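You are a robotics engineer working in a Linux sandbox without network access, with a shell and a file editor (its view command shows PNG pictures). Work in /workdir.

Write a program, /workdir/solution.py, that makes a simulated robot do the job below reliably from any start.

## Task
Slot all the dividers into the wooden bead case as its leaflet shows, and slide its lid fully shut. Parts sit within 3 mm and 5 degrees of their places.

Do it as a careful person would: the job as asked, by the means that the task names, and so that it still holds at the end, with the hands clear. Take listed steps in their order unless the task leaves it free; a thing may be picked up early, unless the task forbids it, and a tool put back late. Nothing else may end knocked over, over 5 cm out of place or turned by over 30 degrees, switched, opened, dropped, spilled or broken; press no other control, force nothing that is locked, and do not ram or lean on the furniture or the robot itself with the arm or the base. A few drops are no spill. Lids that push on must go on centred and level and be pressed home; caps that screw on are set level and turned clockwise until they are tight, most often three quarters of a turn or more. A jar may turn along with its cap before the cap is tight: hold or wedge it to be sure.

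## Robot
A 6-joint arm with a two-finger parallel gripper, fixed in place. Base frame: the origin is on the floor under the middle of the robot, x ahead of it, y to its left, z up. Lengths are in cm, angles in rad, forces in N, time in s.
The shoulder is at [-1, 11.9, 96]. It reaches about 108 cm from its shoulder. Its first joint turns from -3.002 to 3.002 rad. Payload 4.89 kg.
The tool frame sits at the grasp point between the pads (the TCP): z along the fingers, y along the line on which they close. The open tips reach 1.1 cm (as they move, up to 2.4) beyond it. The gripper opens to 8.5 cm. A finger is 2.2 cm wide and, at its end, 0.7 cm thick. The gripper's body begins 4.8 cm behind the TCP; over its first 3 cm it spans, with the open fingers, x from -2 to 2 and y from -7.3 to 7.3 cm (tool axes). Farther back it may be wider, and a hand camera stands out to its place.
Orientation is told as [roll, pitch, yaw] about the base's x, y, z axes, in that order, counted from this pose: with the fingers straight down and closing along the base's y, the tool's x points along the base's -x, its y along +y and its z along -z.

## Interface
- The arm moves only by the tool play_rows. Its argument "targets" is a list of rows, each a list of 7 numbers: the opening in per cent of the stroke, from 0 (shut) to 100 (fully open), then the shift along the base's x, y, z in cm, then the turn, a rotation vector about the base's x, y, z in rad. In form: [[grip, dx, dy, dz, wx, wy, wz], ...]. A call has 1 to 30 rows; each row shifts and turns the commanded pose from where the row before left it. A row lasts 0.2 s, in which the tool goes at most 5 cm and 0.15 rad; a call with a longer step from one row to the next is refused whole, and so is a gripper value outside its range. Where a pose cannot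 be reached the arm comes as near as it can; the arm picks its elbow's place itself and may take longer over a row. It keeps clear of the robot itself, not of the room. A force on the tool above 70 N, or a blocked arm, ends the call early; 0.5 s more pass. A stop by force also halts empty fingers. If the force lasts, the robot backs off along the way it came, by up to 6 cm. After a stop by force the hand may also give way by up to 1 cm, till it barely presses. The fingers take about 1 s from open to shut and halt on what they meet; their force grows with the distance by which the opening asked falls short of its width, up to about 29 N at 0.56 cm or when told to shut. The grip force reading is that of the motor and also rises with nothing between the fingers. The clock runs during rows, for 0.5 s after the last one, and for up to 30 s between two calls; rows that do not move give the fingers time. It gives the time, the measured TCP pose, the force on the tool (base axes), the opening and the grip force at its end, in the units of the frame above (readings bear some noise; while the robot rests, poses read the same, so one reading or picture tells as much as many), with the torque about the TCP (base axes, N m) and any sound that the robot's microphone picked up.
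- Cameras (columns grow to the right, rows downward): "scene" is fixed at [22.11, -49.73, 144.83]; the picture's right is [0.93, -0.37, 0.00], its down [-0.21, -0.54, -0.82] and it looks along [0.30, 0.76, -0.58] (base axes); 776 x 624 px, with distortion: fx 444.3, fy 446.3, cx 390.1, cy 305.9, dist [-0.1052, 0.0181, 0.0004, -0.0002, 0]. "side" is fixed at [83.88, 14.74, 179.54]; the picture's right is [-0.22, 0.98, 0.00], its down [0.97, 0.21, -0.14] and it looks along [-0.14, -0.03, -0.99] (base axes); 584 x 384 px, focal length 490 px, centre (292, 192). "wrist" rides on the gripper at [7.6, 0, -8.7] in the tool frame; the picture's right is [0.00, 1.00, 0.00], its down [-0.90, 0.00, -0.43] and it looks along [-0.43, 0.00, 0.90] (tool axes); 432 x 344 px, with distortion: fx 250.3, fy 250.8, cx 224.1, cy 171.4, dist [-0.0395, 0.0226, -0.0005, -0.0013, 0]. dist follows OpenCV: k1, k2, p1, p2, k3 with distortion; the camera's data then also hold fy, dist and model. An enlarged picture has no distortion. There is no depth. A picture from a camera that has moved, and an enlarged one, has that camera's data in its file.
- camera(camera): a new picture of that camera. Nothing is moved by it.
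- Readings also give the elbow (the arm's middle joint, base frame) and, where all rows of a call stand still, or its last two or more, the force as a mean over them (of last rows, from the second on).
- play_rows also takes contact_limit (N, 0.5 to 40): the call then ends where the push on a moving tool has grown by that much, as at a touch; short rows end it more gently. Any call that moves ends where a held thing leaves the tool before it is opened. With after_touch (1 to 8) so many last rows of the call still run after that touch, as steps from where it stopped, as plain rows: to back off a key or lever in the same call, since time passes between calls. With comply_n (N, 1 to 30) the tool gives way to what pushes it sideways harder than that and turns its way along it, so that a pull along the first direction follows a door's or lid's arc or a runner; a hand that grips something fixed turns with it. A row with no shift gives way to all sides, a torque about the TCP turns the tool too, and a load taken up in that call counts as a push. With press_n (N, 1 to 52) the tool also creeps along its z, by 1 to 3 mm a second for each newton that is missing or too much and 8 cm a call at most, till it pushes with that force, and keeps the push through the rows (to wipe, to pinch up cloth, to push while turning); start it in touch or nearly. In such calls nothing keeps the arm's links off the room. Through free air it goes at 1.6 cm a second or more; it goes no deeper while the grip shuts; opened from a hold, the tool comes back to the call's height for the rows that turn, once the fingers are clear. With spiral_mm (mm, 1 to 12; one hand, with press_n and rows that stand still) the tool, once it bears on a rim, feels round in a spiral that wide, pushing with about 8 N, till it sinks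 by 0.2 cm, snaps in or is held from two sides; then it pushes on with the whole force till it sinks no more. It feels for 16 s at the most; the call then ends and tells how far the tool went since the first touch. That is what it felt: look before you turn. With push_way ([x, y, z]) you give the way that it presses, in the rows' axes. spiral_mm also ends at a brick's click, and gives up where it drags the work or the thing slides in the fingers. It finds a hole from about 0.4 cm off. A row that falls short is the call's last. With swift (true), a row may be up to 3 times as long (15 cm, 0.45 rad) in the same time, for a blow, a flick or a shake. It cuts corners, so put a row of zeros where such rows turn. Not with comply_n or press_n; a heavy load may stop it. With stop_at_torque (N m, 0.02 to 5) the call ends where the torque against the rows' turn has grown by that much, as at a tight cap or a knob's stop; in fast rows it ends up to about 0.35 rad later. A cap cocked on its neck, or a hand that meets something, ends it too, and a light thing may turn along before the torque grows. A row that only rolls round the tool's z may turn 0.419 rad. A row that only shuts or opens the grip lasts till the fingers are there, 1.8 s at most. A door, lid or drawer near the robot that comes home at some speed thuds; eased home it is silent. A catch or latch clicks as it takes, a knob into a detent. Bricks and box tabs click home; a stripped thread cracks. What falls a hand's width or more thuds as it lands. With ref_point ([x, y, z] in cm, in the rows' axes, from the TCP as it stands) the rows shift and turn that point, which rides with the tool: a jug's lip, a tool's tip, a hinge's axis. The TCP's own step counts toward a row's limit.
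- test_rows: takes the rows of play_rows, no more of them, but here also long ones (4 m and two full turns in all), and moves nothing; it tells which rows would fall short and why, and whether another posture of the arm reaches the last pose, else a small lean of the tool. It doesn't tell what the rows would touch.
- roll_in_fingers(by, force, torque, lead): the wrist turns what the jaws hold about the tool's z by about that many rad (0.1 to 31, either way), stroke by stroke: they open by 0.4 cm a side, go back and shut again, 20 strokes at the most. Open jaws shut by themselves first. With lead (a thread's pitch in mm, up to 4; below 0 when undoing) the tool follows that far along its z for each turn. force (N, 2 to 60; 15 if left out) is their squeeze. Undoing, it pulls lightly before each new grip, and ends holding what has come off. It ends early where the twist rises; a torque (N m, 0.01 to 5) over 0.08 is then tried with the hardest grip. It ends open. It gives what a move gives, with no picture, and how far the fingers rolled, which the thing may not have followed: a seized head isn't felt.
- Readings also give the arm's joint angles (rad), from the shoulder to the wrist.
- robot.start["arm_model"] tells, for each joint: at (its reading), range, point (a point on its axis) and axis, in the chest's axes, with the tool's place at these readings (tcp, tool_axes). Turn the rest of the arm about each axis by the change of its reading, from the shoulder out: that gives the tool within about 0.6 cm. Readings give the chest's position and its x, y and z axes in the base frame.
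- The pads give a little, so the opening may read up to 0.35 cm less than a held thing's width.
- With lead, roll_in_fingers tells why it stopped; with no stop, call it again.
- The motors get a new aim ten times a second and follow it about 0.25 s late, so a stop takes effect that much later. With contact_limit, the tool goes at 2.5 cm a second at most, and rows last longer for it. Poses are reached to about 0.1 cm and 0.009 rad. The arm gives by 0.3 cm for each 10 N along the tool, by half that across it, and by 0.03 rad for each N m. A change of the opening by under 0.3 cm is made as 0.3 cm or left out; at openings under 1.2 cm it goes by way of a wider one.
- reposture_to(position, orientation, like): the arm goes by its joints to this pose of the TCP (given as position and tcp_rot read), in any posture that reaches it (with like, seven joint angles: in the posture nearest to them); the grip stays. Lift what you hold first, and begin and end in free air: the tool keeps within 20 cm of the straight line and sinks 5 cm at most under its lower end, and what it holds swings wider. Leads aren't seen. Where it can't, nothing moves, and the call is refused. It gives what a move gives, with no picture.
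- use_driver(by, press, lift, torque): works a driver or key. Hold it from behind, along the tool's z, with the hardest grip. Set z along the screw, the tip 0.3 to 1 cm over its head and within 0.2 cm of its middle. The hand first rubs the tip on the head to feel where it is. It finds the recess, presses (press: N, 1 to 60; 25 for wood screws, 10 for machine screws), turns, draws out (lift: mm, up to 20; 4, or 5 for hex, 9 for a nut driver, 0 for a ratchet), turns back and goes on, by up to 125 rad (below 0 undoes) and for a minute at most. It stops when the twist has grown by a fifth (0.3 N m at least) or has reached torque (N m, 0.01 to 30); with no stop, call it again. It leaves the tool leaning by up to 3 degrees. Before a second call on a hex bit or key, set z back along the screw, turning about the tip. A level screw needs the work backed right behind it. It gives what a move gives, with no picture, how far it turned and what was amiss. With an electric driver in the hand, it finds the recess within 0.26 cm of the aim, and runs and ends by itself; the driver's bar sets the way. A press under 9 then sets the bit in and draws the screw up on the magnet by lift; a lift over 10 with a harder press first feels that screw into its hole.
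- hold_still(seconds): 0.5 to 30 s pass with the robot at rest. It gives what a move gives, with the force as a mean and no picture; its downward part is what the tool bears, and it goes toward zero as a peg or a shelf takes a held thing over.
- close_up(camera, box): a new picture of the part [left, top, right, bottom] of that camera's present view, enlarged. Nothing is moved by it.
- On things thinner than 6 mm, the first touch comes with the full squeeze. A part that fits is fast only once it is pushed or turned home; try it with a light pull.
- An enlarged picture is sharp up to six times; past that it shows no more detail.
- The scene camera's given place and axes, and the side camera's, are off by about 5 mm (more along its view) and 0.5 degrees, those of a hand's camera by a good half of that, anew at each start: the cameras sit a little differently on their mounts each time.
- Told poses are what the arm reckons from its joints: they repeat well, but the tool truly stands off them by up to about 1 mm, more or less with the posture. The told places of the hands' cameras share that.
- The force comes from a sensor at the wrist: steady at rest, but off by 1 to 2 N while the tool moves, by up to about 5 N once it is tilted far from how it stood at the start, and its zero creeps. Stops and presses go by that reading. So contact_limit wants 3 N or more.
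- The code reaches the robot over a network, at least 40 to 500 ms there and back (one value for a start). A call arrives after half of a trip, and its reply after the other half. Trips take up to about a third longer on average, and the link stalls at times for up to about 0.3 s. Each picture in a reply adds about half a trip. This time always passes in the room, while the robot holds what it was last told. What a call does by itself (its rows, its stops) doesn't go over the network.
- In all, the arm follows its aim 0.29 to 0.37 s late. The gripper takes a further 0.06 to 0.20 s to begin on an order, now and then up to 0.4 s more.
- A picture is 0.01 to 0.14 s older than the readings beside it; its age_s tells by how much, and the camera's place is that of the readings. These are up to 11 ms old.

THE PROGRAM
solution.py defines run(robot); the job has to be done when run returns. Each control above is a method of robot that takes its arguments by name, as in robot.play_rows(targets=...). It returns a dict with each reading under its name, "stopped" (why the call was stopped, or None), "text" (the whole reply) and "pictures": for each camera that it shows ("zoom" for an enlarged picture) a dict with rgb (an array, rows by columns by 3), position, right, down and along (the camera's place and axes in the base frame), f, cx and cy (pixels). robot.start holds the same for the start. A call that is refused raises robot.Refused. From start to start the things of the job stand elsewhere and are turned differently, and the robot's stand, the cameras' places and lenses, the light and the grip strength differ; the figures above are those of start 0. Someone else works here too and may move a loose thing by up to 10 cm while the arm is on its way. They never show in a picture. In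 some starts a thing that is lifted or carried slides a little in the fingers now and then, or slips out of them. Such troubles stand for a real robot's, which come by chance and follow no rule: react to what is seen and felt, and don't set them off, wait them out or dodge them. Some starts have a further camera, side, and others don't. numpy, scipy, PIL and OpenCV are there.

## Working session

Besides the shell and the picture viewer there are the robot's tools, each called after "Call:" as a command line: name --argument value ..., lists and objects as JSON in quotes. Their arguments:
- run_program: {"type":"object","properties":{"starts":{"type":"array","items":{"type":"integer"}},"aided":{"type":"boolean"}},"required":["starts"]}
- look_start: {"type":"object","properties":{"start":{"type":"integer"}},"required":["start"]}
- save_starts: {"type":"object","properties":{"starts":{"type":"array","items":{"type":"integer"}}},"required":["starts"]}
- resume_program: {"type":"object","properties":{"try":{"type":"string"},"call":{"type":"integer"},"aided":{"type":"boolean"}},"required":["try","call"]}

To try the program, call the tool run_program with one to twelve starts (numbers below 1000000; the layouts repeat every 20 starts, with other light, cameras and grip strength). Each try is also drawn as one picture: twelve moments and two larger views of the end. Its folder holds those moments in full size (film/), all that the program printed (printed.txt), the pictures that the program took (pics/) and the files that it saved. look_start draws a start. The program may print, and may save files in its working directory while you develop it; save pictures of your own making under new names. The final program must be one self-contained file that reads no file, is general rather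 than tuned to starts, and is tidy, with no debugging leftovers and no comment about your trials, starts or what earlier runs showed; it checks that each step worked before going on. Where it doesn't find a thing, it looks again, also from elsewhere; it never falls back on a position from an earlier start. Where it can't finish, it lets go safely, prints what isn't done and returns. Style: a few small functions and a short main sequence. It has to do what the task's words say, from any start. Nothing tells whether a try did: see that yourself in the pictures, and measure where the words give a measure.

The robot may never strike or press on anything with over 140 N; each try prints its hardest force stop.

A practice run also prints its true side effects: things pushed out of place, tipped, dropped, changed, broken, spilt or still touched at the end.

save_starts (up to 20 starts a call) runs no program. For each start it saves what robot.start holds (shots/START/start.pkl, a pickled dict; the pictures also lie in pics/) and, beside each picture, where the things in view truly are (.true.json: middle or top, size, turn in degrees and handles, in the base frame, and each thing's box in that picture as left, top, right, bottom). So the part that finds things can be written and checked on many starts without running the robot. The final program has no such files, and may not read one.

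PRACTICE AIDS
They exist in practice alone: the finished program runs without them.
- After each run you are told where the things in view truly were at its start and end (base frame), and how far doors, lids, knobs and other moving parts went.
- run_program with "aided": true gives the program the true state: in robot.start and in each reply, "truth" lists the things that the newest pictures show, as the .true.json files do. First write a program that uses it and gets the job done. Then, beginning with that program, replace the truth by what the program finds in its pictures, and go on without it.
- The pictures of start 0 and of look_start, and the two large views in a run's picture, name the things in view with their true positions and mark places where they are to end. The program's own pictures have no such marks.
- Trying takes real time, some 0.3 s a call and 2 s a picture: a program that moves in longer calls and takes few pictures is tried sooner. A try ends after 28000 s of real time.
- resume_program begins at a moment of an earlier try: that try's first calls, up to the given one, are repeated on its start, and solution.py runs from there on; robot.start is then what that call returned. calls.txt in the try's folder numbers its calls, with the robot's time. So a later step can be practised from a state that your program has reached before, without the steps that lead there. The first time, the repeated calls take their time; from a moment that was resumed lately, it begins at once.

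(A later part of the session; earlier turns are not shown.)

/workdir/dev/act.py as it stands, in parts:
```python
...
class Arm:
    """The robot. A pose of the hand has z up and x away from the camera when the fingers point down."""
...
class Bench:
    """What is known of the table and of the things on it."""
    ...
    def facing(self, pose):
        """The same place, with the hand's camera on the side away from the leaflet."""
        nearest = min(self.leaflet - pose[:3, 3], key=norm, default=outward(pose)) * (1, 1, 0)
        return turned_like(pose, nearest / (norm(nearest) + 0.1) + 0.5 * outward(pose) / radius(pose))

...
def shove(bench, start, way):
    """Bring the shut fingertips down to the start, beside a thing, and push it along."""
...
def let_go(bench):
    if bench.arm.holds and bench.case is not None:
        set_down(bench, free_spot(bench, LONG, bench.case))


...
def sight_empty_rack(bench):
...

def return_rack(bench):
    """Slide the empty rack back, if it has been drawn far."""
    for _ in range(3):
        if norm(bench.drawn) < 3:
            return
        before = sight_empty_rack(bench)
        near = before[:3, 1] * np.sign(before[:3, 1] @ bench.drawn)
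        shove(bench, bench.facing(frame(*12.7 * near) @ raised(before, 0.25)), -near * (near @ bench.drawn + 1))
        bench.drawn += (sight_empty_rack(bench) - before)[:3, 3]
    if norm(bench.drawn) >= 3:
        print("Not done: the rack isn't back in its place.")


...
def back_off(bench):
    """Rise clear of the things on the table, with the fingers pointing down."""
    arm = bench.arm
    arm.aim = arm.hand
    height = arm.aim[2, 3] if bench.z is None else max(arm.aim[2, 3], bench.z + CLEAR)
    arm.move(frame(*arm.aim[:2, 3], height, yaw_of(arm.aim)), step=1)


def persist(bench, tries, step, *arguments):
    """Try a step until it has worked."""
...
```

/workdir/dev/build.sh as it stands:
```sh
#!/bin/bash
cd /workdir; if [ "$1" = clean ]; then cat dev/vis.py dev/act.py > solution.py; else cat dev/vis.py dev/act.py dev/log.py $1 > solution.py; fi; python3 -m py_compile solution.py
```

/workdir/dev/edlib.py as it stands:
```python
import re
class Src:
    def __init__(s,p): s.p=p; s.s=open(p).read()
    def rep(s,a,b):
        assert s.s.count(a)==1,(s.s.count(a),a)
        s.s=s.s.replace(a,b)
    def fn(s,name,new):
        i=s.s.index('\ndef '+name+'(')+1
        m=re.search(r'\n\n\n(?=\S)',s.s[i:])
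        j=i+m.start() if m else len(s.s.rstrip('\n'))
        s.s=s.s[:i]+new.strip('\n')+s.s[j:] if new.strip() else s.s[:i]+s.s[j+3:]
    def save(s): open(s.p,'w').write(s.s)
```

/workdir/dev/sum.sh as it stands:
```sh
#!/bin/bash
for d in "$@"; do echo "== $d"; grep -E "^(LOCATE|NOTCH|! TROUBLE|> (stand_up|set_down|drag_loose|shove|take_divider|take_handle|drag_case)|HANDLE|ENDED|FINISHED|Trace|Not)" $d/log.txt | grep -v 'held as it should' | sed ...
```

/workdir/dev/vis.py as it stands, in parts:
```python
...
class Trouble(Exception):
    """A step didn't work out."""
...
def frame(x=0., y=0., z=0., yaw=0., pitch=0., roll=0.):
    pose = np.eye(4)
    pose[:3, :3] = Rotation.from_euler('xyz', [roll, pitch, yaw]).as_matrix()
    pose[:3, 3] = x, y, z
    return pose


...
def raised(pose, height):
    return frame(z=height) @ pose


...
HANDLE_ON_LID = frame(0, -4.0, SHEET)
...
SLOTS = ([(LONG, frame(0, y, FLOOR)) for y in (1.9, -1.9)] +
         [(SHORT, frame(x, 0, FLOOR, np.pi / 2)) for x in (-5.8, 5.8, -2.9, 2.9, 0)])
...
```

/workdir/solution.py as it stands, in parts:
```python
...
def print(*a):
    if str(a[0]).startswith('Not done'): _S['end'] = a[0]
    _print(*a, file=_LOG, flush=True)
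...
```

```bash
cd /workdir && W=330 dev/sum.sh runs/037_start278 runs/037_start279 runs/037_start282 runs/037_start284 runs/037_start285 | grep -vE '^> take_divider \| top [0-9.]+ \| $'
```

```text
== runs/037_start278

> take_divider | ! slot_in stopped in row 4: LEFT | 
LOCATE 1 [66.61, 24.98, 76.09] [-82.9, 2.3, -10.3] TRUE None | top 0.0 | 
LOCATE 2 lid [64.07, -32.24, 75.28] [97.1, 2.7, 48.4] TRUE None | HANDLE [-17.99, 24.36, 0.3] [146.4, 0.0, 0.0] | > drag_case | 
LOCATE 3 lid [64.11, -32.25, 75.23] [99.0, -6.1, 39.3] TRUE None | HANDLE [-6.46, 29.35, 0.3] [118.9, 0.0, 0.0] | 
> take_handle | 
LOCATE 4 lid [71.64, 7.8, 78.43] [158.7, 0.5, -47.0] TRUE None | HANDLE [0.02, -10.89, 3.5] [-0.1, 1.2, 0.3] | 
LOCATE 5 lid [69.41, 1.15, 78.49] [160.9, -3.6, -48.8] TRUE None | HANDLE [-0.05, -4.32, 3.59] [-0.2, 0.9, -2.5] | FINISHED | 

== runs/037_start279

> take_divider | top 0.0 | > shove | 
LOCATE 1 lid [85.29, -11.37, 75.23] [0.9, 1.4, -49.1] TRUE None | HANDLE [13.51, -18.11, 0.3] [22.3, 0.0, 0.0] | 
LOCATE 2 lid [85.29, -11.31, 75.33] [0.0, 2.3, -51.5] TRUE None | HANDLE [13.47, -18.14, 0.3] [22.0, 0.0, 0.0] | 
> take_handle | 
! take_handle the fingers missed the lid | 
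LOCATE 3 lid [77.52, -11.31, 75.29] [0.9, 2.8, -49.9] TRUE None | HANDLE [6.2, -20.87, 0.3] [21.8, 0.0, 0.0] | 
> take_handle | 
LOCATE 4 lid [75.29, 0.27, 78.49] [156.7, 3.0, -45.4] TRUE None | HANDLE [0.12, -11.06, 3.56] [0.1, -0.8, 2.4] | 
LOCATE 5 lid [77.78, 6.83, 78.44] [159.6, -2.3, -48.3] TRUE None | HANDLE [0.04, -4.21, 3.63] [-0.1, -0.2, 1.8] | FINISHED | 

== runs/037_start282
! calibrate the views of the case disagree | 
LOCATE 1 lid [74.66, -14.69, 74.97] [100.4, 1.0, -57.5] TRUE None | HANDLE [-17.3, 20.44, 0.3] [136.1, 0.0, 0.0] | > drag_case | 
LOCATE 2 lid [74.68, -14.72, 75.1] [99.2, -2.0, -57.2] TRUE None | HANDLE [-15.66, 22.32, 0.3] [122.3, 0.0, 0.0] | 
> take_handle | 
LOCATE 3 lid [73.92, 21.98, 78.24] [158.1, 0.2, -47.2] TRUE None | HANDLE [0.02, -10.93, 3.47] [-0.6, 0.5, -0.0] | 
LOCATE 4 lid [70.95, 15.63, 78.52] [153.5, 1.3, -50.5] TRUE None | HANDLE [-0.04, -4.35, 3.6] [-0.2, 0.9, -3.6] | FINISHED | 

== runs/037_start284

> take_divider | ! slot_in stopped in row 5: LEFT | 
LOCATE 1 [82.58, 26.03, 76.05] [-100.2, -0.7, -6.9] TRUE None | top 0.0 | 
LOCATE 2 lid [75.69, -22.39, 75.17] [16.2, -0.8, -47.7] TRUE None | HANDLE [21.59, 15.24, 0.3] [140.0, 0.0, 0.0] | 
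LOCATE 3 lid [75.66, -22.42, 75.12] [17.9, -0.3, -52.3] TRUE None | HANDLE [21.6, 15.24, 0.3] [140.3, 0.0, 0.0] | 
> take_handle | 
LOCATE 4 lid [65.64, 10.08, 78.43] [55.8, -1.1, 43.2] TRUE None | HANDLE [-0.03, -10.93, 3.54] [0.5, 1.5, 2.5] | 
LOCATE 5 lid [71.61, 6.13, 78.39] [58.5, -0.4, -50.1] TRUE None | HANDLE [-0.07, -4.23, 3.53] [0.1, 0.6, 1.8] | FINISHED | 

== runs/037_start285

> take_divider | ! true_up stopped in row 7: LEFT | 
LOCATE 1 [69.69, -5.02, 78.55] [-44.3, -1.7, -87.1] TRUE None | U 0.01 | L 0.82 | > stand_up | top 0.33 | 
> take_divider | ! slot_in stopped in row 10: LEFT | 
LOCATE 2 [74.14, 27.17, 75.92] [82.4, -0.0, 88.5] TRUE None | ! pick_up the fingers missed the | 
LOCATE 3 [74.1, 27.2, 75.86] [82.5, -0.5, 86.7] TRUE None | > set_down | ! set_down stopped in row 5: LEFT | 
LOCATE 4 [74.18, 26.96, 75.77] [82.6, -0.4, 85.9] TRUE None | > set_down | ! pick_up the isn't held upright | 
LOCATE 5 [74.52, 16.75, 74.29] [-11.7, -0.5, -86.9] TRUE None | U 0.6 | L 0.0 | > stand_up | ! pick_up the isn't held upright | 
LOCATE 6 [80.3, -2.65, 74.94] [-83.4, 0.5, 53.8] TRUE None | ! pick_up the fingers missed the | 
LOCATE 7 [80.14, -2.75, 74.92] [-84.4, 0.1, 51.8] TRUE None | > set_down | ! pick_up the isn't held upright | 
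LOCATE 8 [75.07, 16.53, 74.26] [-11.0, -0.5, -87.6] TRUE None | U 0.65 | L 0.0 | > stand_up | ! stand_up stopped in row 17: LEFT | 
LOCATE 9 [86.16, 20.61, 75.28] [-77.0, 3.9, -83.9] TRUE None | U 0.0 | L 0.52 | > stand_up | top 0.3 | 
LOCATE 10 lid [75.6, -22.3, 75.27] [107.3, -0.8, -48.0] TRUE None | HANDLE [-22.69, -1.93, 0.3] [12.9, 0.0, 0.0] | > drag_case | 
LOCATE 11 lid [75.66, -22.28, 75.19] [110.1, -1.2, -45.6] TRUE None | HANDLE [-21.3, -8.96, 0.3] [26.1, 0.0, 0.0] | 
> take_handle | 
LOCATE 12 lid [80.31, -1.23, 78.6] [78.7, 1.6, 39.1] TRUE None | HANDLE [-0.06, -10.96, 3.53] [-0.6, -1.2, -1.8] | 
LOCATE 13 lid [73.2, -0.23, 78.46] [82.0, -3.2, -49.3] TRUE None | HANDLE [0.06, -4.25, 3.58] [0.1, -1.0, 0.0] | FINISHED | 
```

```bash
cd /workdir && f=runs/037_start285/log.txt; for k in 2 3 5 8; do n=$(grep -n "^LOCATE $k " $f | cut -d: -f1); sed -n "$n,$((n+16))p" $f | grep -v "camera\|search\|fit " | cut -c1-170; echo; done; grep -h -B22 "views of the case disagree" runs/037_start282/log.txt | cut -c1-200
```

```text
LOCATE 2 long divider [74.14, 27.17, 75.92] [82.4, -0.0, 88.5] TRUE None
  120 t252.6 n5 [73.56, 23.2, 81.12] [0.003, 0.0, 1.434] F [-0.3, -0.2, -0.1] gap 3.81 
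  121 t255.4 n18 [73.63, 23.23, 79.52] [0.003, 0.0, 1.434] F [-0.4, 0.1, -0.4] gap 3.81 stopped in row 11: the force on the tool changed b
  122 t256.4 n1 [73.63, 23.23, 79.52] [0.003, 0.0, 1.434] F [-0.5, 0.2, -0.2] gap 3.81 
! TROUBLE in pick_up the fingers missed the long divider
  123 t258.2 n5 [73.6, 23.24, 84.53] [0.002, 0.0, 1.434] F [-0.3, -0.2, -0.1] gap 3.81 
Trying again: the fingers missed the long divider
> fill_slot long divider
> pick_up long divider
> find_loose long divider
  124 t262.5 n17 [73.61, 23.23, 99.03] [-0.007, -0.002, 0.002] F [0.0, 0.1, -0.5] gap 3.81 
  126 t268.2 n18 [84.41, 27.65, 95.03] [-0.001, -0.002, 1.396] F [0.0, -0.3, -0.3] gap 3.81 
  128 t270.5 n6 [64.73, 31.17, 95.02] [-0.007, -0.004, 1.398] F [0.0, -0.4, -0.2] gap 3.81 

LOCATE 3 long divider [74.1, 27.2, 75.86] [82.5, -0.5, 86.7] TRUE None
  132 t287.8 n6 [73.06, 19.25, 81.09] [-0.003, 0.0, 1.438] F [-0.5, -0.2, -0.1] gap 3.81 
  133 t292.4 n19 [73.1, 19.32, 77.47] [-0.003, 0.0, 1.438] F [-0.3, -0.7, -0.3] gap 3.81 
  134 t293.8 n1 [73.11, 19.32, 77.48] [-0.005, 0.0, 1.438] F [-0.3, -0.7, -0.3] gap 2.79 
  135 t295.6 n5 [73.08, 19.3, 79.49] [-0.005, 0.0, 1.438] F [-0.1, -0.1, -0.7] gap 2.79 
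> set_down
  136 t297.9 n19 [73.07, 19.3, 84.61] [-0.005, 0.0, 1.171] F [-0.5, 0.1, -0.4] gap 0.0 stopped in row 5: the held thing left the tool; th
! TROUBLE in set_down stopped in row 5: the held thing left the tool; the commanded pose is now the measured one
  137 t298.9 n1 [73.07, 19.3, 84.6] [-0.004, 0.0, 1.173] F [-0.7, -0.4, -0.2] gap 0.0 
Trying again: stopped in row 5: the held thing left the tool; the commanded pose is now the measured one
> fill_slot long divider
> pick_up long divider
> find_loose long divider
  138 t302.8 n15 [73.09, 19.3, 98.98] [0.0, 0.0, 0.004] F [-0.7, -0.2, -0.4] gap 0.0 

LOCATE 5 long divider [74.52, 16.75, 74.29] [-11.7, -0.5, -86.9] TRUE None
  164 t375.2 n5 [74.48, 16.79, 81.03] [-0.005, -0.002, -0.208] F [-0.3, 0.0, -0.4] gap 3.94 
  165 t381.1 n30 [74.48, 16.72, 76.24] [-0.004, -0.002, -0.208] F [-0.4, -0.1, 0.5] gap 3.94 stopped in row 26: the force on the tool changed b
  166 t382.7 n1 [74.5, 16.74, 76.39] [-0.004, -0.002, -0.209] F [-0.7, 1.0, 2.4] gap 2.79 
  167 t384.5 n5 [74.47, 16.7, 78.21] [-0.004, -0.002, -0.208] F [-0.7, 0.2, -0.3] gap 2.79 
NOTCH long divider (0.5, 1) 0.6
NOTCH long divider (-0.5, -1) 0.0
> stand_up long divider
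  168 t391.9 n29 [74.97, 17.05, 99.99] [1.749, -0.007, -1.33] F [0.2, -4.5, 9.9] gap 2.79 
  169 t393.8 n1 [75.0, 17.06, 99.94] [1.749, -0.005, -1.33] F [-0.2, -4.8, 9.9] gap 3.26  heard: thud
  170 t395.4 n1 [75.0, 17.06, 99.95] [1.749, -0.005, -1.33] F [-0.1, -4.7, 10.1] gap 0.0 
  171 t399.1 n14 [74.97, 17.04, 99.96] [-0.002, 0.002, -1.323] F [-0.1, -0.1, -0.3] gap 0.0 
! TROUBLE in pick_up the long divider isn't held upright
  172 t400.1 n1 [74.99, 17.04, 99.96] [-0.002, 0.003, -1.323] F [-0.3, 0.0, -0.3] gap 0.0 
Trying again: the long divider isn't held upright
> fill_slot long divider

LOCATE 8 long divider [75.07, 16.53, 74.26] [-11.0, -0.5, -87.6] TRUE None
  212 t499.0 n5 [75.06, 16.48, 81.07] [-0.002, 0.0, -0.196] F [-0.5, 0.1, -0.3] gap 4.01 
  213 t505.0 n30 [75.11, 16.5, 76.22] [-0.002, 0.0, -0.196] F [-0.3, 0.1, 0.0] gap 4.01 stopped in row 26: the force on the tool changed b
  214 t506.6 n1 [75.1, 16.53, 76.38] [0.0, 0.0, -0.196] F [-0.7, 1.0, 2.5] gap 2.79 
  215 t508.4 n5 [75.09, 16.52, 78.2] [-0.002, 0.0, -0.196] F [-0.7, 0.4, -0.5] gap 2.79 
NOTCH long divider (0.5, 1) 0.65
NOTCH long divider (-0.5, -1) 0.0
> stand_up long divider
  216 t513.2 n29 [75.03, 17.05, 100.03] [0.215, -0.003, -1.325] F [-0.5, -0.7, 0.8] gap 0.0 stopped in row 17: the held thing left the tool; t heard: thud
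! TROUBLE in stand_up stopped in row 17: the held thing left the tool; the commanded pose is now the measured one
  217 t514.7 n3 [75.0, 17.08, 100.03] [0.001, 0.0, -1.325] F [-0.3, 0.1, -0.5] gap 0.0 
Trying again: stopped in row 17: the held thing left the tool; the commanded pose is now the measured one
> fill_slot long divider
> pick_up long divider
> find_loose long divider
  218 t518.1 n13 [75.01, 17.02, 98.97] [0.003, 0.0, 0.0] F [-0.3, 0.2, -0.4] gap 0.0 

  3 camera 
  4 t5.7 n8 [47.94, 5.06, 112.97] [0.002, -0.299, -0.002] F [-1.2, 0.2, -0.6] gap 1.29 
  5 camera 
  6 t8.1 n8 [47.97, -19.96, 113.02] [0.002, -0.299, -0.004] F [-0.6, 0.1, -0.7] gap 1.29 
  7 camera 
    search [(2.87, [67.0, 9.5], 144), (1.59, [95.0, -3.5], 96), (1.56, [73.0, 33.0], 172)]
  8 t15.5 n19 [66.96, 9.68, 100.0] [-0.007, 0.002, -0.002] F [-0.4, -0.3, -0.3] gap 1.29 
  9 camera 
    fit case [66.97, 9.97, 74.35] [143.2, 0.0, 0.0] d [0.3, -0.36, -0.65] [-0.8, 0.0, 0.0] share 1.00 n [90, 76, 0] err 0.017
  10 t17.6 n6 [66.9, 10.05, 82.32] [0.002, -0.002, -0.002] F [-0.5, -0.3, 0.4] gap 0.0 
  11 t21.1 n30 [66.9, 10.11, 80.51] [0.002, -0.002, -0.002] F [-0.5, -0.7, 0.6] gap 0.0 stopped in row 14: the force on the tool changed b
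  12 t22.2 n2 [66.96, 9.96, 85.7] [-0.005, 0.002, 0.007] F [-0.9, -0.4, 0.1] gap 1.29 
  13 t23.3 n2 [64.94, 9.95, 89.73] [-0.005, 0.0, 0.007] F [0.2, -0.9, -0.2] gap 1.29 
  14 camera 
  15 t26.1 n10 [67.36, 10.84, 94.77] [-0.005, 0.0, 1.201] F [-0.9, -0.8, -0.6] gap 1.29 
  16 camera 
  17 t28.9 n10 [66.99, 9.96, 102.71] [-0.002, 0.0, 0.0] F [-0.7, -0.6, -0.1] gap 1.29 
  18 camera 
  19 t31.7 n10 [67.37, 9.06, 94.75] [-0.009, 0.004, -1.201] F [-0.6, -0.6, 0.0] gap 1.29 
  20 camera 
    fit case [68.23, 9.0, 77.73] [142.6, 0.0, 0.0] d [-1.6, 0.02, 0.0] [-0.6, 0.0, 0.0] share 0.08 n [0, 50, 0] err 0.920 mount [0.18, 0.1, 0.05] [0.0, 0.1, -0.1]
    fit case [68.23, 9.0, 77.73] [-37.4, 0.0, 0.0] d [1.59, -0.02, 0.0] [-0.6, 0.0, 0.0] share 0.09 n [0, 56, 0] err 0.909 mount [0.18, 0.1, 0.05] [0.0, 0.1, -0.1]
! TROUBLE in calibrate the views of the case disagree
  21 t33.0 n1 [67.35, 9.05, 94.7] [0.004, 0.002, -1.199] F [-0.9, -0.6, 0.3] gap 1.29 
Trying again: the views of the case disagree
```

```bash
cd /workdir && for r in 037_start282 034_start266 034_start269; do echo == $r; grep -E "fit case|^ +[0-9]+ t.*n30|^ +1[01] t" runs/$r/log.txt | head -9 | cut -c1-190; done; grep -c "views of the case disagree" runs/0[23]*/log.txt | grep -v ":0"; ls -d runs/0[23]* | wc -l
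```

```text
== 037_start282
    fit case [66.97, 9.97, 74.35] [143.2, 0.0, 0.0] d [0.3, -0.36, -0.65] [-0.8, 0.0, 0.0] share 1.00 n [90, 76, 0] err 0.017
  10 t17.6 n6 [66.9, 10.05, 82.32] [0.002, -0.002, -0.002] F [-0.5, -0.3, 0.4] gap 0.0 
  11 t21.1 n30 [66.9, 10.11, 80.51] [0.002, -0.002, -0.002] F [-0.5, -0.7, 0.6] gap 0.0 stopped in row 14: the force on the tool changed b
    fit case [68.23, 9.0, 77.73] [142.6, 0.0, 0.0] d [-1.6, 0.02, 0.0] [-0.6, 0.0, 0.0] share 0.08 n [0, 50, 0] err 0.920 mount [0.18, 0.1, 0.05] [0.0, 0.1, -0.1]
    fit case [68.23, 9.0, 77.73] [-37.4, 0.0, 0.0] d [1.59, -0.02, 0.0] [-0.6, 0.0, 0.0] share 0.09 n [0, 56, 0] err 0.909 mount [0.18, 0.1, 0.05] [0.0, 0.1, -0.1]
    fit case [73.39, 12.5, 74.35] [142.8, 0.0, 0.0] d [0.52, 0.32, 0.35] [-5.2, 0.0, 0.0] share 0.99 n [88, 75, 0] err 0.024
  32 t58.0 n30 [73.39, 12.52, 77.8] [0.009, -0.002, 0.002] F [-1.2, -0.7, 0.5] gap 0.0 
    fit case [73.35, 12.1, 73.93] [142.7, 0.0, 0.0] d [-0.22, 0.34, 0.0] [-0.1, 0.0, 0.0] share 0.97 n [304, 287, 0] err 0.059 mount [-0.28, -0.0, 0.38] [0.0, -0.2, 0.4]
    fit case [73.28, 12.05, 73.93] [-37.7, 0.0, 0.0] d [0.19, -0.43, 0.0] [-0.5, 0.0, 0.0] share 0.75 n [195, 260, 0] err 0.282 mount [-0.27, -0.11, 0.37] [0.4, -0.2, 0.2]
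== 034_start266
    fit case [78.33, -10.28, 74.33] [159.7, 0.0, 0.0] d [-0.21, -0.34, 0.83] [3.7, 0.0, 0.0] share 1.00 n [90, 51, 0] err 0.017
  10 t18.4 n5 [78.33, -10.46, 82.34] [0.0, 0.003, -0.004] F [0.0, 0.3, 0.4] gap 0.0 
  11 t24.1 n30 [78.31, -10.48, 78.93] [0.002, 0.003, -0.004] F [-0.2, -0.3, 1.0] gap 0.0 stopped in row 25: the force on the tool changed b
    fit case [78.33, -10.28, 76.15] [159.7, 0.0, 0.0] d [0.0, 0.0, 0.0] [0.0, 0.0, 0.0] share 0.00 n [0, 0, 0] err 1.000 mount [0.0, 0.0, 0.0] [0.0, 0.0, 0.0]
    fit case [78.33, -10.28, 76.15] [-20.3, 0.0, 0.0] d [0.0, 0.0, 0.0] [0.0, 0.0, 0.0] share 0.00 n [0, 0, 0] err 1.000 mount [0.0, 0.0, 0.0] [0.0, 0.0, 0.0]
    fit case [81.83, -16.56, 74.33] [161.8, 0.0, 0.0] d [-1.27, -0.4, 0.33] [1.8, 0.0, 0.0] share 1.00 n [86, 50, 0] err 0.015
  32 t62.8 n30 [81.83, -16.56, 77.85] [0.005, 0.0, -0.005] F [-0.3, -0.3, 0.9] gap 0.0 
    fit case [81.62, -16.49, 73.98] [161.6, 0.0, 0.0] d [0.22, -0.01, 0.0] [-0.1, 0.0, 0.0] share 1.00 n [310, 279, 32] err 0.026 mount [-0.05, -0.22, 0.24] [0.2, 0.1, 0.2]
    fit case [81.57, -16.55, 73.98] [-16.2, 0.0, 0.0] d [-0.25, -0.06, 0.0] [2.0, 0.0, 0.0] share 0.83 n [234, 255, 32] err 0.313 mount [-0.36, -0.15, 0.23] [-1.6, 1.2, 0.4]
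== 034_start269
    fit case [70.38, -6.75, 73.95] [50.5, 0.0, 0.0] d [0.03, -0.45, -0.55] [-1.5, 0.0, 0.0] share 0.99 n [87, 81, 0] err 0.019
  10 t16.9 n6 [70.33, -6.67, 81.98] [0.004, 0.002, 0.002] F [1.3, 0.3, 0.3] gap 0.0 
  11 t21.1 n30 [70.36, -6.65, 79.73] [0.004, 0.002, 0.002] F [0.8, -0.3, 0.3] gap 0.0 stopped in row 18: the force on the tool changed b
    fit case [69.84, -7.38, 76.95] [49.4, 0.0, 0.0] d [-0.82, 0.01, 0.0] [-1.1, 0.0, 0.0] share 0.04 n [0, 22, 0] err 0.965 mount [0.03, -0.02, 0.01] [-0.0, 0.0, 0.0]
    fit case [70.05, -7.27, 76.95] [-125.1, 0.0, 0.0] d [0.61, 0.08, 0.0] [4.4, 0.0, 0.0] share 0.02 n [0, 10, 0] err 0.987 mount [0.02, 0.04, -0.04] [0.1, 0.1, -0.1]
    fit case [64.43, -5.36, 73.94] [49.1, 0.0, 0.0] d [-0.62, 0.89, 0.44] [1.1, 0.0, 0.0] share 0.99 n [90, 83, 0] err 0.026
  32 t58.6 n30 [64.52, -5.39, 77.46] [0.002, 0.0, 0.002] F [0.6, -0.2, 0.0] gap 0.0 
    fit case [64.43, -5.22, 74.03] [49.3, 0.0, 0.0] d [0.11, 0.09, 0.0] [0.2, 0.0, 0.0] share 0.97 n [299, 278, 32] err 0.065 mount [0.11, -0.07, -0.12] [-0.2, 0.1, -0.2]
    fit case [64.33, -5.19, 74.03] [-129.7, 0.0, 0.0] d [-0.07, -0.19, 0.0] [1.2, 0.0, 0.0] share 0.70 n [148, 259, 32] err 0.357 mount [0.08, -0.35, -0.16] [-1.3, 0.2, -0.7]
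runs/024_start146/log.txt:1
runs/026_start202/log.txt:1
runs/027_start212/log.txt:1
runs/028_start235/log.txt:1
runs/034_start266/log.txt:1
runs/034_start269/log.txt:1
runs/037_start282/log.txt:2
94
```

```bash
cd /workdir && python3 - <<'E'
import sys; sys.path.insert(0,'dev')
from edlib import Src
a=Src('dev/act.py')
a.fn('return_rack','''
def return_rack(bench):
    """Slide the empty rack back, if it has been drawn far."""
    if norm(bench.drawn) < RACK_PLAY:
        return
    before = sight_empty_rack(bench)
    near = before[:3, 1] * np.sign(before[:3, 1] @ bench.drawn)
    shove(bench, bench.facing(frame(*12.7 * near) @ raised(before, 0.25)), -near * (near @ bench.drawn + 1))
    bench.drawn += (sight_empty_rack(bench) - before)[:3, 3]
    if norm(bench.drawn) >= RACK_PLAY:
        raise Trouble("the rack isn't back in its place")
''')
a.fn('run','''
def give_up(bench, trouble):
    missing = len(SLOTS) - len(bench.seated)
    print(f"Not done: {missing} of {len(SLOTS)} dividers aren't in, and the lid isn't shut ({trouble}).")
    with suppress(Trouble, bench.arm.robot.Refused):
        let_go(bench)
        back_off(bench)


def run(robot):
    bench = Bench(Arm(robot))
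    try:
        persist(bench, 5, calibrate)
        for shape, slot in SLOTS:
            persist(bench, 24, fill_slot, shape, slot)
        with suppress(Trouble):
            persist(bench, 4, return_rack)
        persist(bench, 10, shut_lid)
    except (Trouble, robot.Refused) as trouble:
        give_up(bench, trouble)
    if norm(bench.drawn) >= RACK_PLAY:
        print("Not done: the rack isn't back in its place.")
''')
a.save()
v=Src('dev/vis.py')
v.rep("SHEET = 0.3 ","RACK_PLAY = 3                           # how far the rack may be left from its place\nSHEET = 0.3 ")
v.save()
E
cp dev/act.py dev/act_v9.py; cp dev/vis.py dev/vis_v9.py; dev/build.sh clean; awk 'length>120{print FILENAME": "FNR}' solution.py; python3 -m pyflakes solution.py 2>&1 | head; grep -n "print\|open(\|pickle" solution.py; sed -n 72,106p solution.py
```

```text
python3.13: No module named pyflakes
873:    footprint = np.mgrid[-1.2:1.21:0.2, -1:1.01:0.05, -TIP:-TIP:1j].reshape(3, -1).T * (1, opening / 2 + 0.8, 1)
877:        tips = carry(hand, footprint)
1311:            print(f'Trying again: {trouble}')
1316:    print(f"Not done: {missing} of {len(SLOTS)} dividers aren't in, and the lid isn't shut ({trouble}).")
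1334:        print("Not done: the rack isn't back in its place.")

def azimuth(pose):
    return np.arctan2(*outward(pose)[1::-1])


# The kit

CASE = Shape('case', (19.8, 13.2, 4.2), 'wood', (1, -1, 0), ())
LONG = Shape('long divider', (17.9, 0.3, 2.8), 'teal', (-1, 0.5, 0.5), (-5.8, -2.9, 0, 2.9, 5.8))
SHORT = Shape('short divider', (11.9, 0.3, 2.8), 'orange', (1, -0.5, -0.5), (-1.9, 1.9))
HANDLE = Shape('lid', (4.8, 1.3, 1.6), 'wood', (1, -0.5, -0.5), ())
FLOOR, RIBS, LEDGE = 0.4, 3.2, 3.35     # tops of the case's floor, of the ribs between its slots and of its low wall
RACK_FLOOR, COMBS = 0.6, 1.6            # tops of the rack's floor and of its combs
RACK_PLAY = 3                           # how far the rack may be left from its place
SHEET = 0.3                             # thickness of the lid
HANDLE_ON_LID = frame(0, -4.0, SHEET)
SHUT = -4.3                             # y of the shut lid's handle in the case
LEAFLET_HEIGHT, LEAFLET_LEAN = 30, 0.2
SLOTS = ([(LONG, frame(0, y, FLOOR)) for y in (1.9, -1.9)] +
         [(SHORT, frame(x, 0, FLOOR, np.pi / 2)) for x in (-5.8, 5.8, -2.9, 2.9, 0)])

# The robot

FIRST_JOINT = 6, 0
REACH = 90.7                    # from the first joint, with the fingers straight down at the table
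TIP = 2.38                      # shut fingertips below the TCP
STROKE = 8.52
AJAR = 15                       # opening, in per cent, that passes over a divider
CLEAR = 10.5                    # height of the TCP at which a divider passes over the case
GRIP = {LONG: frame(1.45, 0, -3.0), SHORT: frame(0.4, 0, -3.0), HANDLE: frame(0, 0, -TIP - 0.3)}
HAND_OUTLINE = [(x, side * y, 7) for x, y in ((-10, 2), (-2, 7), (2, 7), (6, 2)) for side in (1, -1)]
WRIST_OUTLINE = [(-4.2, y, 19) for y in (-18, -12, -6)]    # from the TCP, with x along the arm

LEVEL = 2, 2, 0, 0.1, 0, 0              # slack of a fit for a thing that stands level at a known height
PINCHED = 0.5, 0.03, 0, 0.0015, 0, 0    # and for one between the pads
```

Call:
run_program --starts '[300,301,302,303,304,305,306,307,308,309]'

```text
start 300: the program ran to its end; ended at 716 s after 356 calls; force stops 0; side effects: none; picture: runs/038_start300/film.png
truly, at the start (base frame, cm): wooden bead case middle [75.5, 5.5, 76.1], turned 88.0 degrees; long divider middle [84.1, 29.2, 76.0], turned -108.0 degrees; long divider middle [92.7, 26.4, 76.0], turned -108.0 degrees; short divider middle [78.4, 31.0, 76.0], turned -108.0 degrees; short divider middle [81.2, 30.1, 76.0], turned -108.0 degrees; short divider middle [86.9, 28.3, 76.0], turned -108.0 degrees; short divider middle [89.8, 27.4, 76.0], turned -108.0 degrees; short divider middle [95.5, 25.5, 76.0], turned -108.0 degrees; sliding lid middle [72.4, -14.7, 74.9], turned -5.0 degrees
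truly, at the end (base frame, cm): wooden bead case middle [65.1, 5.6, 76.1], turned 88.0 degrees; long divider middle [63.2, 5.7, 75.8], turned 88.0 degrees; long divider middle [67.0, 5.5, 75.8], turned 88.0 degrees; short divider middle [64.9, -0.2, 75.8], turned -2.0 degrees; short divider middle [65.3, 11.4, 75.8], turned -2.0 degrees; short divider middle [65.0, 2.7, 75.8], turned -2.0 degrees; short divider middle [65.2, 8.5, 75.8], turned -2.0 degrees; short divider middle [65.1, 5.6, 75.8], turned -2.0 degrees; sliding lid middle [65.4, 5.6, 78.2], turned 88.0 degrees; case leaflet middle [95.1, -5.2, 88.9], turned -88.0 degrees; divider rack middle [84.6, 29.1, 74.8], turned -108.0 degrees

start 301: the program ran to its end; ended at 642 s after 321 calls; force stops 0; side effects: none; picture: runs/038_start301/film.png
truly, at the start (base frame, cm): wooden bead case middle [71.6, 14.8, 76.1], turned -157.0 degrees; long divider middle [70.9, 39.8, 76.0], turned -80.0 degrees; long divider middle [79.7, 41.4, 76.0], turned -80.0 degrees; short divider middle [65.0, 38.7, 76.0], turned -80.0 degrees; short divider middle [67.9, 39.2, 76.0], turned -80.0 degrees; short divider middle [73.8, 40.3, 76.0], turned -80.0 degrees; short divider middle [76.8, 40.8, 76.0], turned -80.0 degrees; short divider middle [82.7, 41.9, 76.0], turned -80.0 degrees; sliding lid middle [71.7, -8.5, 74.9], turned -78.0 degrees
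truly, at the end (base frame, cm): wooden bead case middle [71.6, 14.2, 76.1], turned -156.0 degrees; long divider middle [72.4, 12.4, 75.8], turned 24.0 degrees; long divider middle [70.9, 15.9, 75.8], turned 24.0 degrees; short divider middle [76.9, 16.6, 75.8], turned -66.0 degrees; short divider middle [66.4, 11.8, 75.8], turned -66.0 degrees; short divider middle [74.3, 15.4, 75.8], turned -66.0 degrees; short divider middle [69.0, 13.0, 75.8], turned -66.0 degrees; short divider middle [71.7, 14.2, 75.8], turned -66.0 degrees; sliding lid middle [71.5, 14.4, 78.2], turned -156.0 degrees; case leaflet middle [95.3, 12.7, 88.9], turned -94.0 degrees; divider rack middle [73.6, 40.3, 74.8], turned -80.0 degrees

start 302: the program ran to its end; ended at 751 s after 339 calls; force stops 0; side effects: none; picture: runs/038_start302/film.png
truly, at the start (base frame, cm): wooden bead case middle [67.0, 9.6, 76.1], turned 144.0 degrees; long divider middle [70.9, 33.2, 76.0], turned -95.0 degrees; long divider middle [79.9, 32.4, 76.0], turned -95.0 degrees; short divider middle [64.9, 33.7, 76.0], turned -95.0 degrees; short divider middle [67.9, 33.4, 76.0], turned -95.0 degrees; short divider middle [73.9, 32.9, 76.0], turned -95.0 degrees; short divider middle [76.9, 32.7, 76.0], turned -95.0 degrees; short divider middle [82.9, 32.2, 76.0], turned -95.0 degrees; sliding lid middle [78.7, -14.0, 74.9], turned -81.0 degrees
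truly, at the end (base frame, cm): wooden bead case middle [65.0, 9.2, 76.1], turned 144.0 degrees; long divider middle [63.9, 7.7, 75.8], turned 144.0 degrees; long divider middle [66.1, 10.7, 75.8], turned 144.0 degrees; short divider middle [69.7, 5.8, 75.8], turned -126.0 degrees; short divider middle [60.3, 12.6, 75.8], turned -126.0 degrees; short divider middle [67.4, 7.5, 75.8], turned -126.0 degrees; short divider middle [62.7, 10.9, 75.8], turned -126.0 degrees; short divider middle [65.0, 9.2, 75.8], turned 54.0 degrees; sliding lid middle [65.2, 9.4, 78.2], turned 144.0 degrees; case leaflet middle [93.4, 10.2, 88.9], turned -90.0 degrees; divider rack middle [74.1, 33.0, 74.8], turned -94.0 degrees

start 303: the program ran to its end; ended at 682 s after 348 calls; force stops 0; side effects: none; picture: runs/038_start303/film.png
truly, at the start (base frame, cm): wooden bead case middle [73.9, -2.0, 76.1], turned 93.0 degrees; long divider middle [61.2, 32.0, 76.0], turned -81.0 degrees; long divider middle [70.1, 33.4, 76.0], turned -81.0 degrees; short divider middle [55.3, 31.1, 76.0], turned -81.0 degrees; short divider middle [58.3, 31.6, 76.0], turned -81.0 degrees; short divider middle [64.2, 32.5, 76.0], turned -81.0 degrees; short divider middle [67.2, 32.9, 76.0], turned -81.0 degrees; short divider middle [73.1, 33.8, 76.0], turned -81.0 degrees; sliding lid middle [56.9, -16.1, 74.9], turned 100.0 degrees; pink melon bead middle [60.1, -41.0, 75.8], turned -90.0 degrees; pin board middle [67.9, -41.0, 74.7], turned -90.0 degrees; purple round bead middle [70.5, -41.0, 75.7], turned -90.0 degrees; sample stand middle [77.1, -30.5, 82.3], turned -70.0 degrees
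truly, at the end (base frame, cm): wooden bead case middle [65.9, 1.5, 76.1], turned 164.0 degrees; long divider middle [65.3, -0.3, 75.8], turned 164.0 degrees; long divider middle [66.4, 3.3, 75.8], turned -16.0 degrees; short divider middle [71.4, -0.1, 75.8], turned -106.0 degrees; short divider middle [60.2, 3.1, 75.8], turned -106.0 degrees; short divider middle [68.6, 0.7, 75.8], turned 74.0 degrees; short divider middle [63.1, 2.3, 75.8], turned 74.0 degrees; short divider middle [65.8, 1.5, 75.8], turned 74.0 degrees; sliding lid middle [65.9, 1.8, 78.2], turned 164.0 degrees; case leaflet middle [89.2, 10.0, 88.9], turned -90.0 degrees; divider rack middle [64.0, 32.5, 74.8], turned -81.0 degrees; sample stand middle [77.1, -30.5, 82.3], turned -70.0 degrees

start 304: the program ran to its end; ended at 660 s after 347 calls; force stops 0; side effects: none; picture: runs/038_start304/film.png
truly, at the start (base frame, cm): wooden bead case middle [74.6, 4.0, 76.1], turned -123.0 degrees; long divider middle [70.4, 28.3, 76.0], turned -101.0 degrees; long divider middle [79.2, 26.6, 76.0], turned -101.0 degrees; short divider middle [64.5, 29.5, 76.0], turned -101.0 degrees; short divider middle [67.4, 28.9, 76.0], turned -101.0 degrees; short divider middle [73.3, 27.8, 76.0], turned -101.0 degrees; short divider middle [76.3, 27.2, 76.0], turned -101.0 degrees; short divider middle [82.2, 26.1, 76.0], turned -101.0 degrees; sliding lid middle [74.5, -18.6, 74.9], turned 17.0 degrees; case leaflet middle [96.3, -5.7, 88.9], turned -89.0 degrees; divider rack middle [73.3, 27.8, 74.8], turned -101.0 degrees
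truly, at the end (base frame, cm): wooden bead case middle [75.1, 3.7, 76.1], turned -125.0 degrees; long divider middle [76.6, 2.6, 75.8], turned 55.0 degrees; long divider middle [73.5, 4.8, 75.8], turned 56.0 degrees; short divider middle [78.3, 8.5, 75.8], turned 145.0 degrees; short divider middle [71.8, -1.1, 75.8], turned 145.0 degrees; short divider middle [76.7, 6.1, 75.8], turned -35.0 degrees; short divider middle [73.4, 1.3, 75.8], turned -35.0 degrees; short divider middle [75.1, 3.7, 75.8], turned -35.0 degrees; sliding lid middle [74.8, 3.9, 78.2], turned -125.0 degrees; case leaflet middle [96.3, -5.7, 88.9], turned -89.0 degrees; divider rack middle [72.9, 27.9, 74.8], turned -101.0 degrees

start 305: the program ran to its end; ended at 1244 s after 606 calls; force stops 0; side effects: none; picture: runs/038_start305/film.png
truly, at the start (base frame, cm): wooden bead case middle [71.6, 0.1, 76.1], turned 96.0 degrees; long divider middle [74.9, 30.4, 76.0], turned -90.0 degrees; long divider middle [83.9, 30.4, 76.0], turned -90.0 degrees; short divider middle [68.9, 30.4, 76.0], turned -90.0 degrees; short divider middle [71.9, 30.4, 76.0], turned -90.0 degrees; short divider middle [77.9, 30.4, 76.0], turned -90.0 degrees; short divider middle [80.9, 30.4, 76.0], turned -90.0 degrees; short divider middle [86.9, 30.4, 76.0], turned -90.0 degrees; sliding lid middle [71.9, -23.5, 74.9], turned 108.0 degrees
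truly, at the end (base frame, cm): wooden bead case middle [71.7, 0.2, 76.1], turned 96.0 degrees; long divider middle [69.8, 0.0, 75.8], turned -84.0 degrees; long divider middle [73.6, 0.4, 75.8], turned -84.0 degrees; short divider middle [92.1, 19.0, 74.1], turned 83.0 degrees; short divider middle [71.1, 6.0, 75.8], turned -174.0 degrees; short divider middle [72.0, -2.7, 75.8], turned 6.0 degrees; short divider middle [71.4, 3.1, 75.8], turned 6.0 degrees; short divider middle [72.4, -5.6, 75.8], turned 6.0 degrees; sliding lid middle [71.9, -23.5, 74.9], turned 108.0 degrees; case leaflet middle [99.4, 1.0, 88.9], turned -91.0 degrees; divider rack middle [73.0, 30.0, 74.8], turned -87.0 degrees
Trying again: stopped in row 24: the held thing left the tool; the commanded pose is now the measured one
Trying again: the short divider isn't held as it should be
Trying again: the short divider isn't held as it should be
Trying again: the short divider isn't held as it should be
Trying again: stopped in row 30: the held thing left the tool; the commanded pose is now the measured one
Trying again: the short divider lies out of grasp
Trying again: the short divider lies out of grasp
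Trying again: the short divider lies out of grasp
Trying again: the short divider lies out of grasp
Trying again: stopped in row 25: the held thing left the tool; the commanded pose is now the measured one
Trying again: the short divider isn't held as it should be
Trying again: the short divider isn't held as it should be
Trying again: the short divider isn't held as it should be
Trying again: the short divider lies out of grasp
Trying again: the short divider isn't held upright
Trying again: stopped in row 27: the held thing left the tool; the commanded pose is now the measured one
Trying again: the fingers missed the short divider
Trying again: the fingers missed the short divider
Trying again: the fingers missed the short divider
Trying again: the fingers missed the short divider
Trying again: the fingers missed the short divider
Trying again: the fingers missed the short divider
Trying again: the fingers missed the short divider
Trying again: the fingers missed the short divider
Trying again: the fingers missed the short divider
Trying again: the fingers missed the short divider
Trying again: the fingers missed the short divider
Trying again: the fingers missed the short divider
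Trying again: the fingers missed the short divider
Trying again: the fingers missed the short divider
Trying again: the fingers missed the short divider
Trying again: the fingers missed the short divider
Trying again: the fingers missed the short divider
Trying again: the fingers missed the short divider
Trying again: the fingers missed the short divider
Trying again: the fingers missed the short divider
Trying again: the fingers missed the short divider
Trying again: the fingers missed the short divider
Trying again: the fingers missed the short divider
Not done: 1 of 7 dividers aren't in, and the lid isn't shut (the fingers missed the short divider).
Not done: the rack isn't back in its place.

start 306: the program ran to its end; ended at 631 s after 329 calls; force stops 0; side effects: none; picture: runs/038_start306/film.png
truly, at the start (base frame, cm): wooden bead case middle [78.1, -10.2, 76.1], turned 160.0 degrees; long divider middle [76.2, 21.5, 76.0], turned -114.0 degrees; long divider middle [84.4, 17.8, 76.0], turned -114.0 degrees; short divider middle [70.8, 24.0, 76.0], turned -114.0 degrees; short divider middle [73.5, 22.8, 76.0], turned -114.0 degrees; short divider middle [79.0, 20.3, 76.0], turned -114.0 degrees; short divider middle [81.7, 19.0, 76.0], turned -114.0 degrees; short divider middle [87.2, 16.6, 76.0], turned -114.0 degrees; sliding lid middle [77.6, -36.5, 74.9], turned 102.0 degrees
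truly, at the end (base frame, cm): wooden bead case middle [77.9, -10.9, 76.1], turned 160.0 degrees; long divider middle [77.3, -12.7, 75.8], turned 160.0 degrees; long divider middle [78.6, -9.1, 75.8], turned 160.0 degrees; short divider middle [83.4, -12.9, 75.8], turned -110.0 degrees; short divider middle [72.5, -8.9, 75.8], turned -110.0 degrees; short divider middle [80.7, -11.9, 75.8], turned -110.0 degrees; short divider middle [75.2, -9.9, 75.8], turned -110.0 degrees; short divider middle [77.9, -10.9, 75.8], turned -110.0 degrees; sliding lid middle [78.0, -10.6, 78.2], turned 160.0 degrees; case leaflet middle [102.0, -8.5, 88.9], turned -92.0 degrees; divider rack middle [79.0, 20.3, 74.8], turned -114.0 degrees; sample stand middle [92.1, -45.5, 82.3], turned -70.0 degrees

start 307: the program ran to its end; ended at 758 s after 338 calls; force stops 0; side effects: none; picture: runs/038_start307/film.png
truly, at the start (base frame, cm): wooden bead case middle [57.7, 10.0, 76.1], turned 83.0 degrees; long divider middle [73.3, 34.4, 76.0], turned -81.0 degrees; long divider middle [82.2, 35.8, 76.0], turned -81.0 degrees; short divider middle [67.4, 33.4, 76.0], turned -81.0 degrees; short divider middle [70.3, 33.9, 76.0], turned -81.0 degrees; short divider middle [76.2, 34.8, 76.0], turned -81.0 degrees; short divider middle [79.2, 35.3, 76.0], turned -81.0 degrees; short divider middle [85.1, 36.3, 76.0], turned -81.0 degrees; sliding lid middle [65.6, -11.9, 74.9], turned 3.0 degrees; case leaflet middle [83.2, 2.2, 88.9], turned -90.0 degrees; divider rack middle [76.2, 34.8, 74.8], turned -81.0 degrees
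truly, at the end (base frame, cm): wooden bead case middle [54.9, 8.1, 76.1], turned 82.0 degrees; long divider middle [53.0, 8.3, 75.8], turned 82.0 degrees; long divider middle [56.8, 7.8, 75.8], turned 82.0 degrees; short divider middle [54.1, 2.3, 75.8], turned -8.0 degrees; short divider middle [55.7, 13.8, 75.8], turned -8.0 degrees; short divider middle [54.5, 5.2, 75.8], turned -8.0 degrees; short divider middle [55.3, 11.0, 75.8], turned -8.0 degrees; short divider middle [54.9, 8.0, 75.8], turned -8.0 degrees; sliding lid middle [55.2, 8.0, 78.2], turned 82.0 degrees; case leaflet middle [83.2, 2.2, 88.9], turned -90.0 degrees; divider rack middle [73.2, 34.3, 74.8], turned -80.0 degrees

start 308: the program ran to its end; ended at 634 s after 332 calls; force stops 0; side effects: none; picture: runs/038_start308/film.png
truly, at the start (base frame, cm): wooden bead case middle [60.2, -4.8, 76.1], turned -11.0 degrees; long divider middle [60.8, 18.5, 76.0], turned -102.0 degrees; long divider middle [69.6, 16.6, 76.0], turned -102.0 degrees; short divider middle [55.0, 19.8, 76.0], turned -102.0 degrees; short divider middle [57.9, 19.2, 76.0], turned -102.0 degrees; short divider middle [63.8, 17.9, 76.0], turned -102.0 degrees; short divider middle [66.7, 17.2, 76.0], turned -102.0 degrees; short divider middle [72.5, 16.0, 76.0], turned -102.0 degrees; sliding lid middle [56.8, -31.5, 74.9], turned 83.0 degrees; divider rack middle [63.8, 17.9, 74.8], turned -102.0 degrees
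truly, at the end (base frame, cm): wooden bead case middle [60.4, -4.4, 76.1], turned -13.0 degrees; long divider middle [60.9, -2.6, 75.8], turned 167.0 degrees; long divider middle [60.0, -6.3, 75.8], turned 167.0 degrees; short divider middle [54.8, -3.2, 75.8], turned -103.0 degrees; short divider middle [66.1, -5.8, 75.8], turned -103.0 degrees; short divider middle [57.6, -3.8, 75.8], turned -103.0 degrees; short divider middle [63.2, -5.1, 75.8], turned -103.0 degrees; short divider middle [60.4, -4.4, 75.8], turned -103.0 degrees; sliding lid middle [60.3, -4.7, 78.2], turned -13.0 degrees; case leaflet middle [83.1, 2.3, 88.9], turned -88.0 degrees; divider rack middle [63.4, 17.9, 74.8], turned -102.0 degrees; sample stand middle [72.1, -40.5, 82.3], turned -70.0 degrees

start 309: the program ran to its end; ended at 860 s after 366 calls; force stops 0; side effects: none; picture: runs/038_start309/film.png
truly, at the start (base frame, cm): wooden bead case middle [70.3, -6.6, 76.1], turned 51.0 degrees; long divider middle [69.1, 19.2, 76.0], turned -91.0 degrees; long divider middle [78.1, 19.1, 76.0], turned -91.0 degrees; short divider middle [63.1, 19.3, 76.0], turned -91.0 degrees; short divider middle [66.1, 19.2, 76.0], turned -91.0 degrees; short divider middle [72.1, 19.1, 76.0], turned -91.0 degrees; short divider middle [75.1, 19.1, 76.0], turned -91.0 degrees; short divider middle [81.1, 19.0, 76.0], turned -91.0 degrees; sliding lid middle [66.9, -29.4, 74.9], turned -171.0 degrees; divider rack middle [72.1, 19.1, 74.8], turned -91.0 degrees
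truly, at the end (base frame, cm): wooden bead case middle [66.0, -6.3, 76.1], turned 22.0 degrees; long divider middle [65.3, -4.5, 75.8], turned -158.0 degrees; long divider middle [66.7, -8.0, 75.8], turned -158.0 degrees; short divider middle [60.7, -8.5, 75.8], turned 112.0 degrees; short divider middle [71.4, -4.1, 75.8], turned 112.0 degrees; short divider middle [63.3, -7.3, 75.8], turned 112.0 degrees; short divider middle [68.7, -5.2, 75.8], turned 112.0 degrees; short divider middle [66.0, -6.2, 75.8], turned 112.0 degrees; sliding lid middle [66.1, -6.5, 78.2], turned 22.0 degrees; case leaflet middle [89.9, 1.4, 88.9], turned -90.0 degrees; divider rack middle [71.2, 19.2, 74.8], turned -91.0 degrees; sample stand middle [82.1, -45.5, 82.3], turned -70.0 degrees
```

View /workdir/runs/038_start305/film.png

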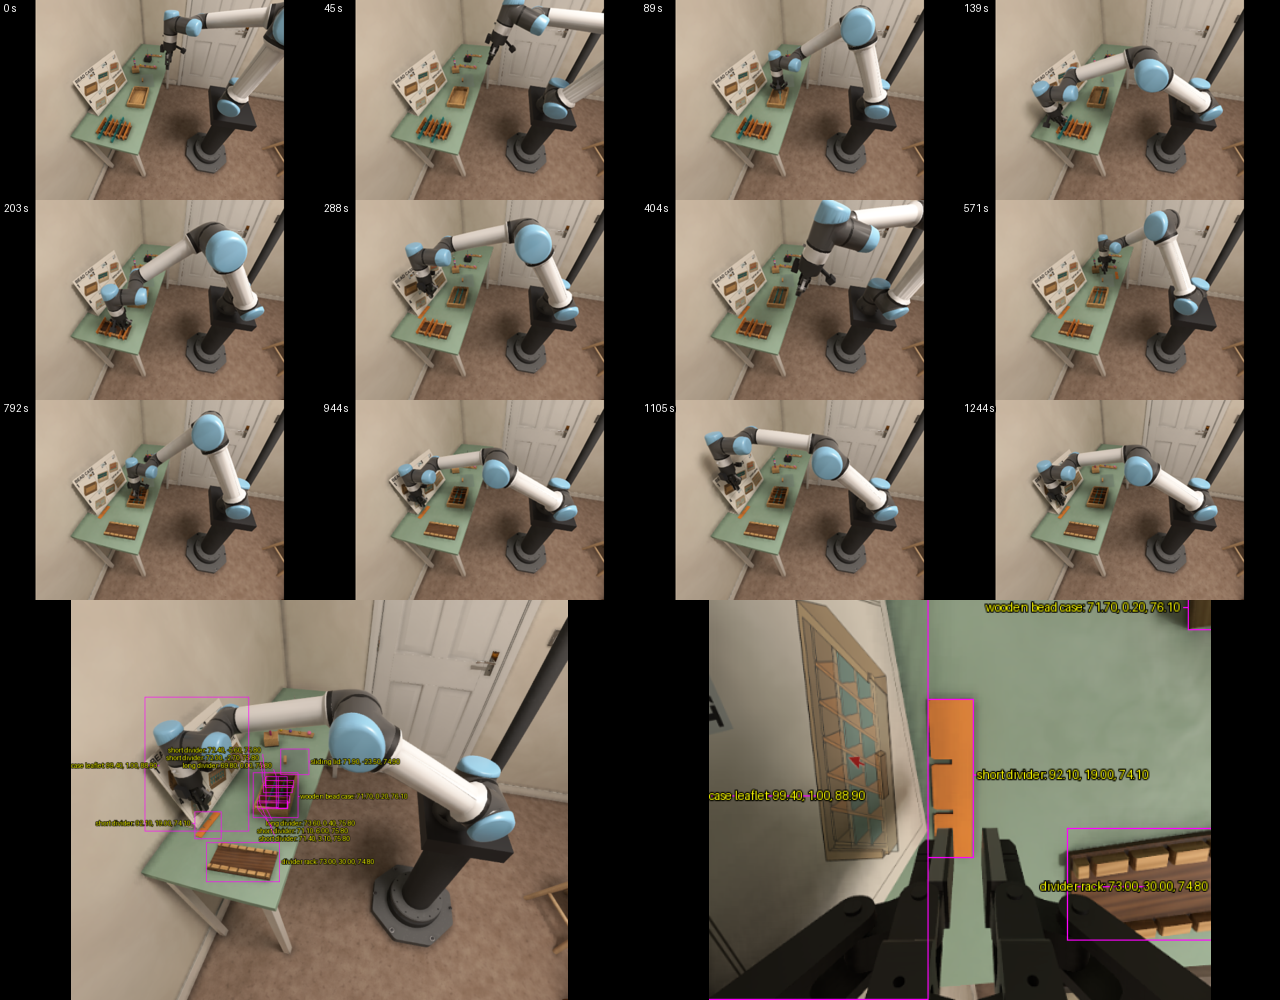

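```bash
cd /workdir && tail -45 runs/038_start305/calls.txt | tr '\n' ';'; ls runs/038_start305/pics | tail -8; ls runs/038_start305/film
```

```text
562 1152.2 s play_rows;563 1153.3 s play_rows;564 1154.2 s play_rows;565 1155.7 s play_rows;566 1157.7 s play_rows;567 1157.7 s camera;568 1169.5 s play_rows;569 1169.5 s camera;570 1170.5 s play_rows;571 1171.6 s play_rows;572 1172.5 s play_rows;573 1174.0 s play_rows;574 1175.8 s play_rows;575 1175.8 s camera;576 1187.4 s play_rows;577 1187.5 s camera;578 1188.5 s play_rows;579 1189.5 s play_rows;580 1190.5 s play_rows;581 1192.0 s play_rows;582 1193.8 s play_rows;583 1193.8 s camera;584 1204.7 s play_rows;585 1204.7 s camera;586 1205.8 s play_rows;587 1206.9 s play_rows;588 1207.8 s play_rows;589 1209.3 s play_rows;590 1211.1 s play_rows;591 1211.1 s camera;592 1221.3 s play_rows;593 1221.3 s camera;594 1222.4 s play_rows;595 1223.5 s play_rows;596 1224.4 s play_rows;597 1226.1 s play_rows;598 1227.9 s play_rows;599 1228.0 s camera;600 1238.2 s play_rows;601 1238.3 s camera;602 1239.3 s play_rows;603 1240.5 s play_rows;604 1241.5 s play_rows;605 1243.2 s play_rows;606 1244.2 s play_rows;646_wrist.json
646_wrist.png
648_wrist.json
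648_wrist.png
654_wrist.json
654_wrist.png
657_wrist.json
657_wrist.png
00_0s.png
01_45s.png
02_89s.png
03_139s.png
04_203s.png
05_288s.png
06_404s.png
07_571s.png
08_792s.png
09_944s.png
10_1105s.png
11_1244s.png
```

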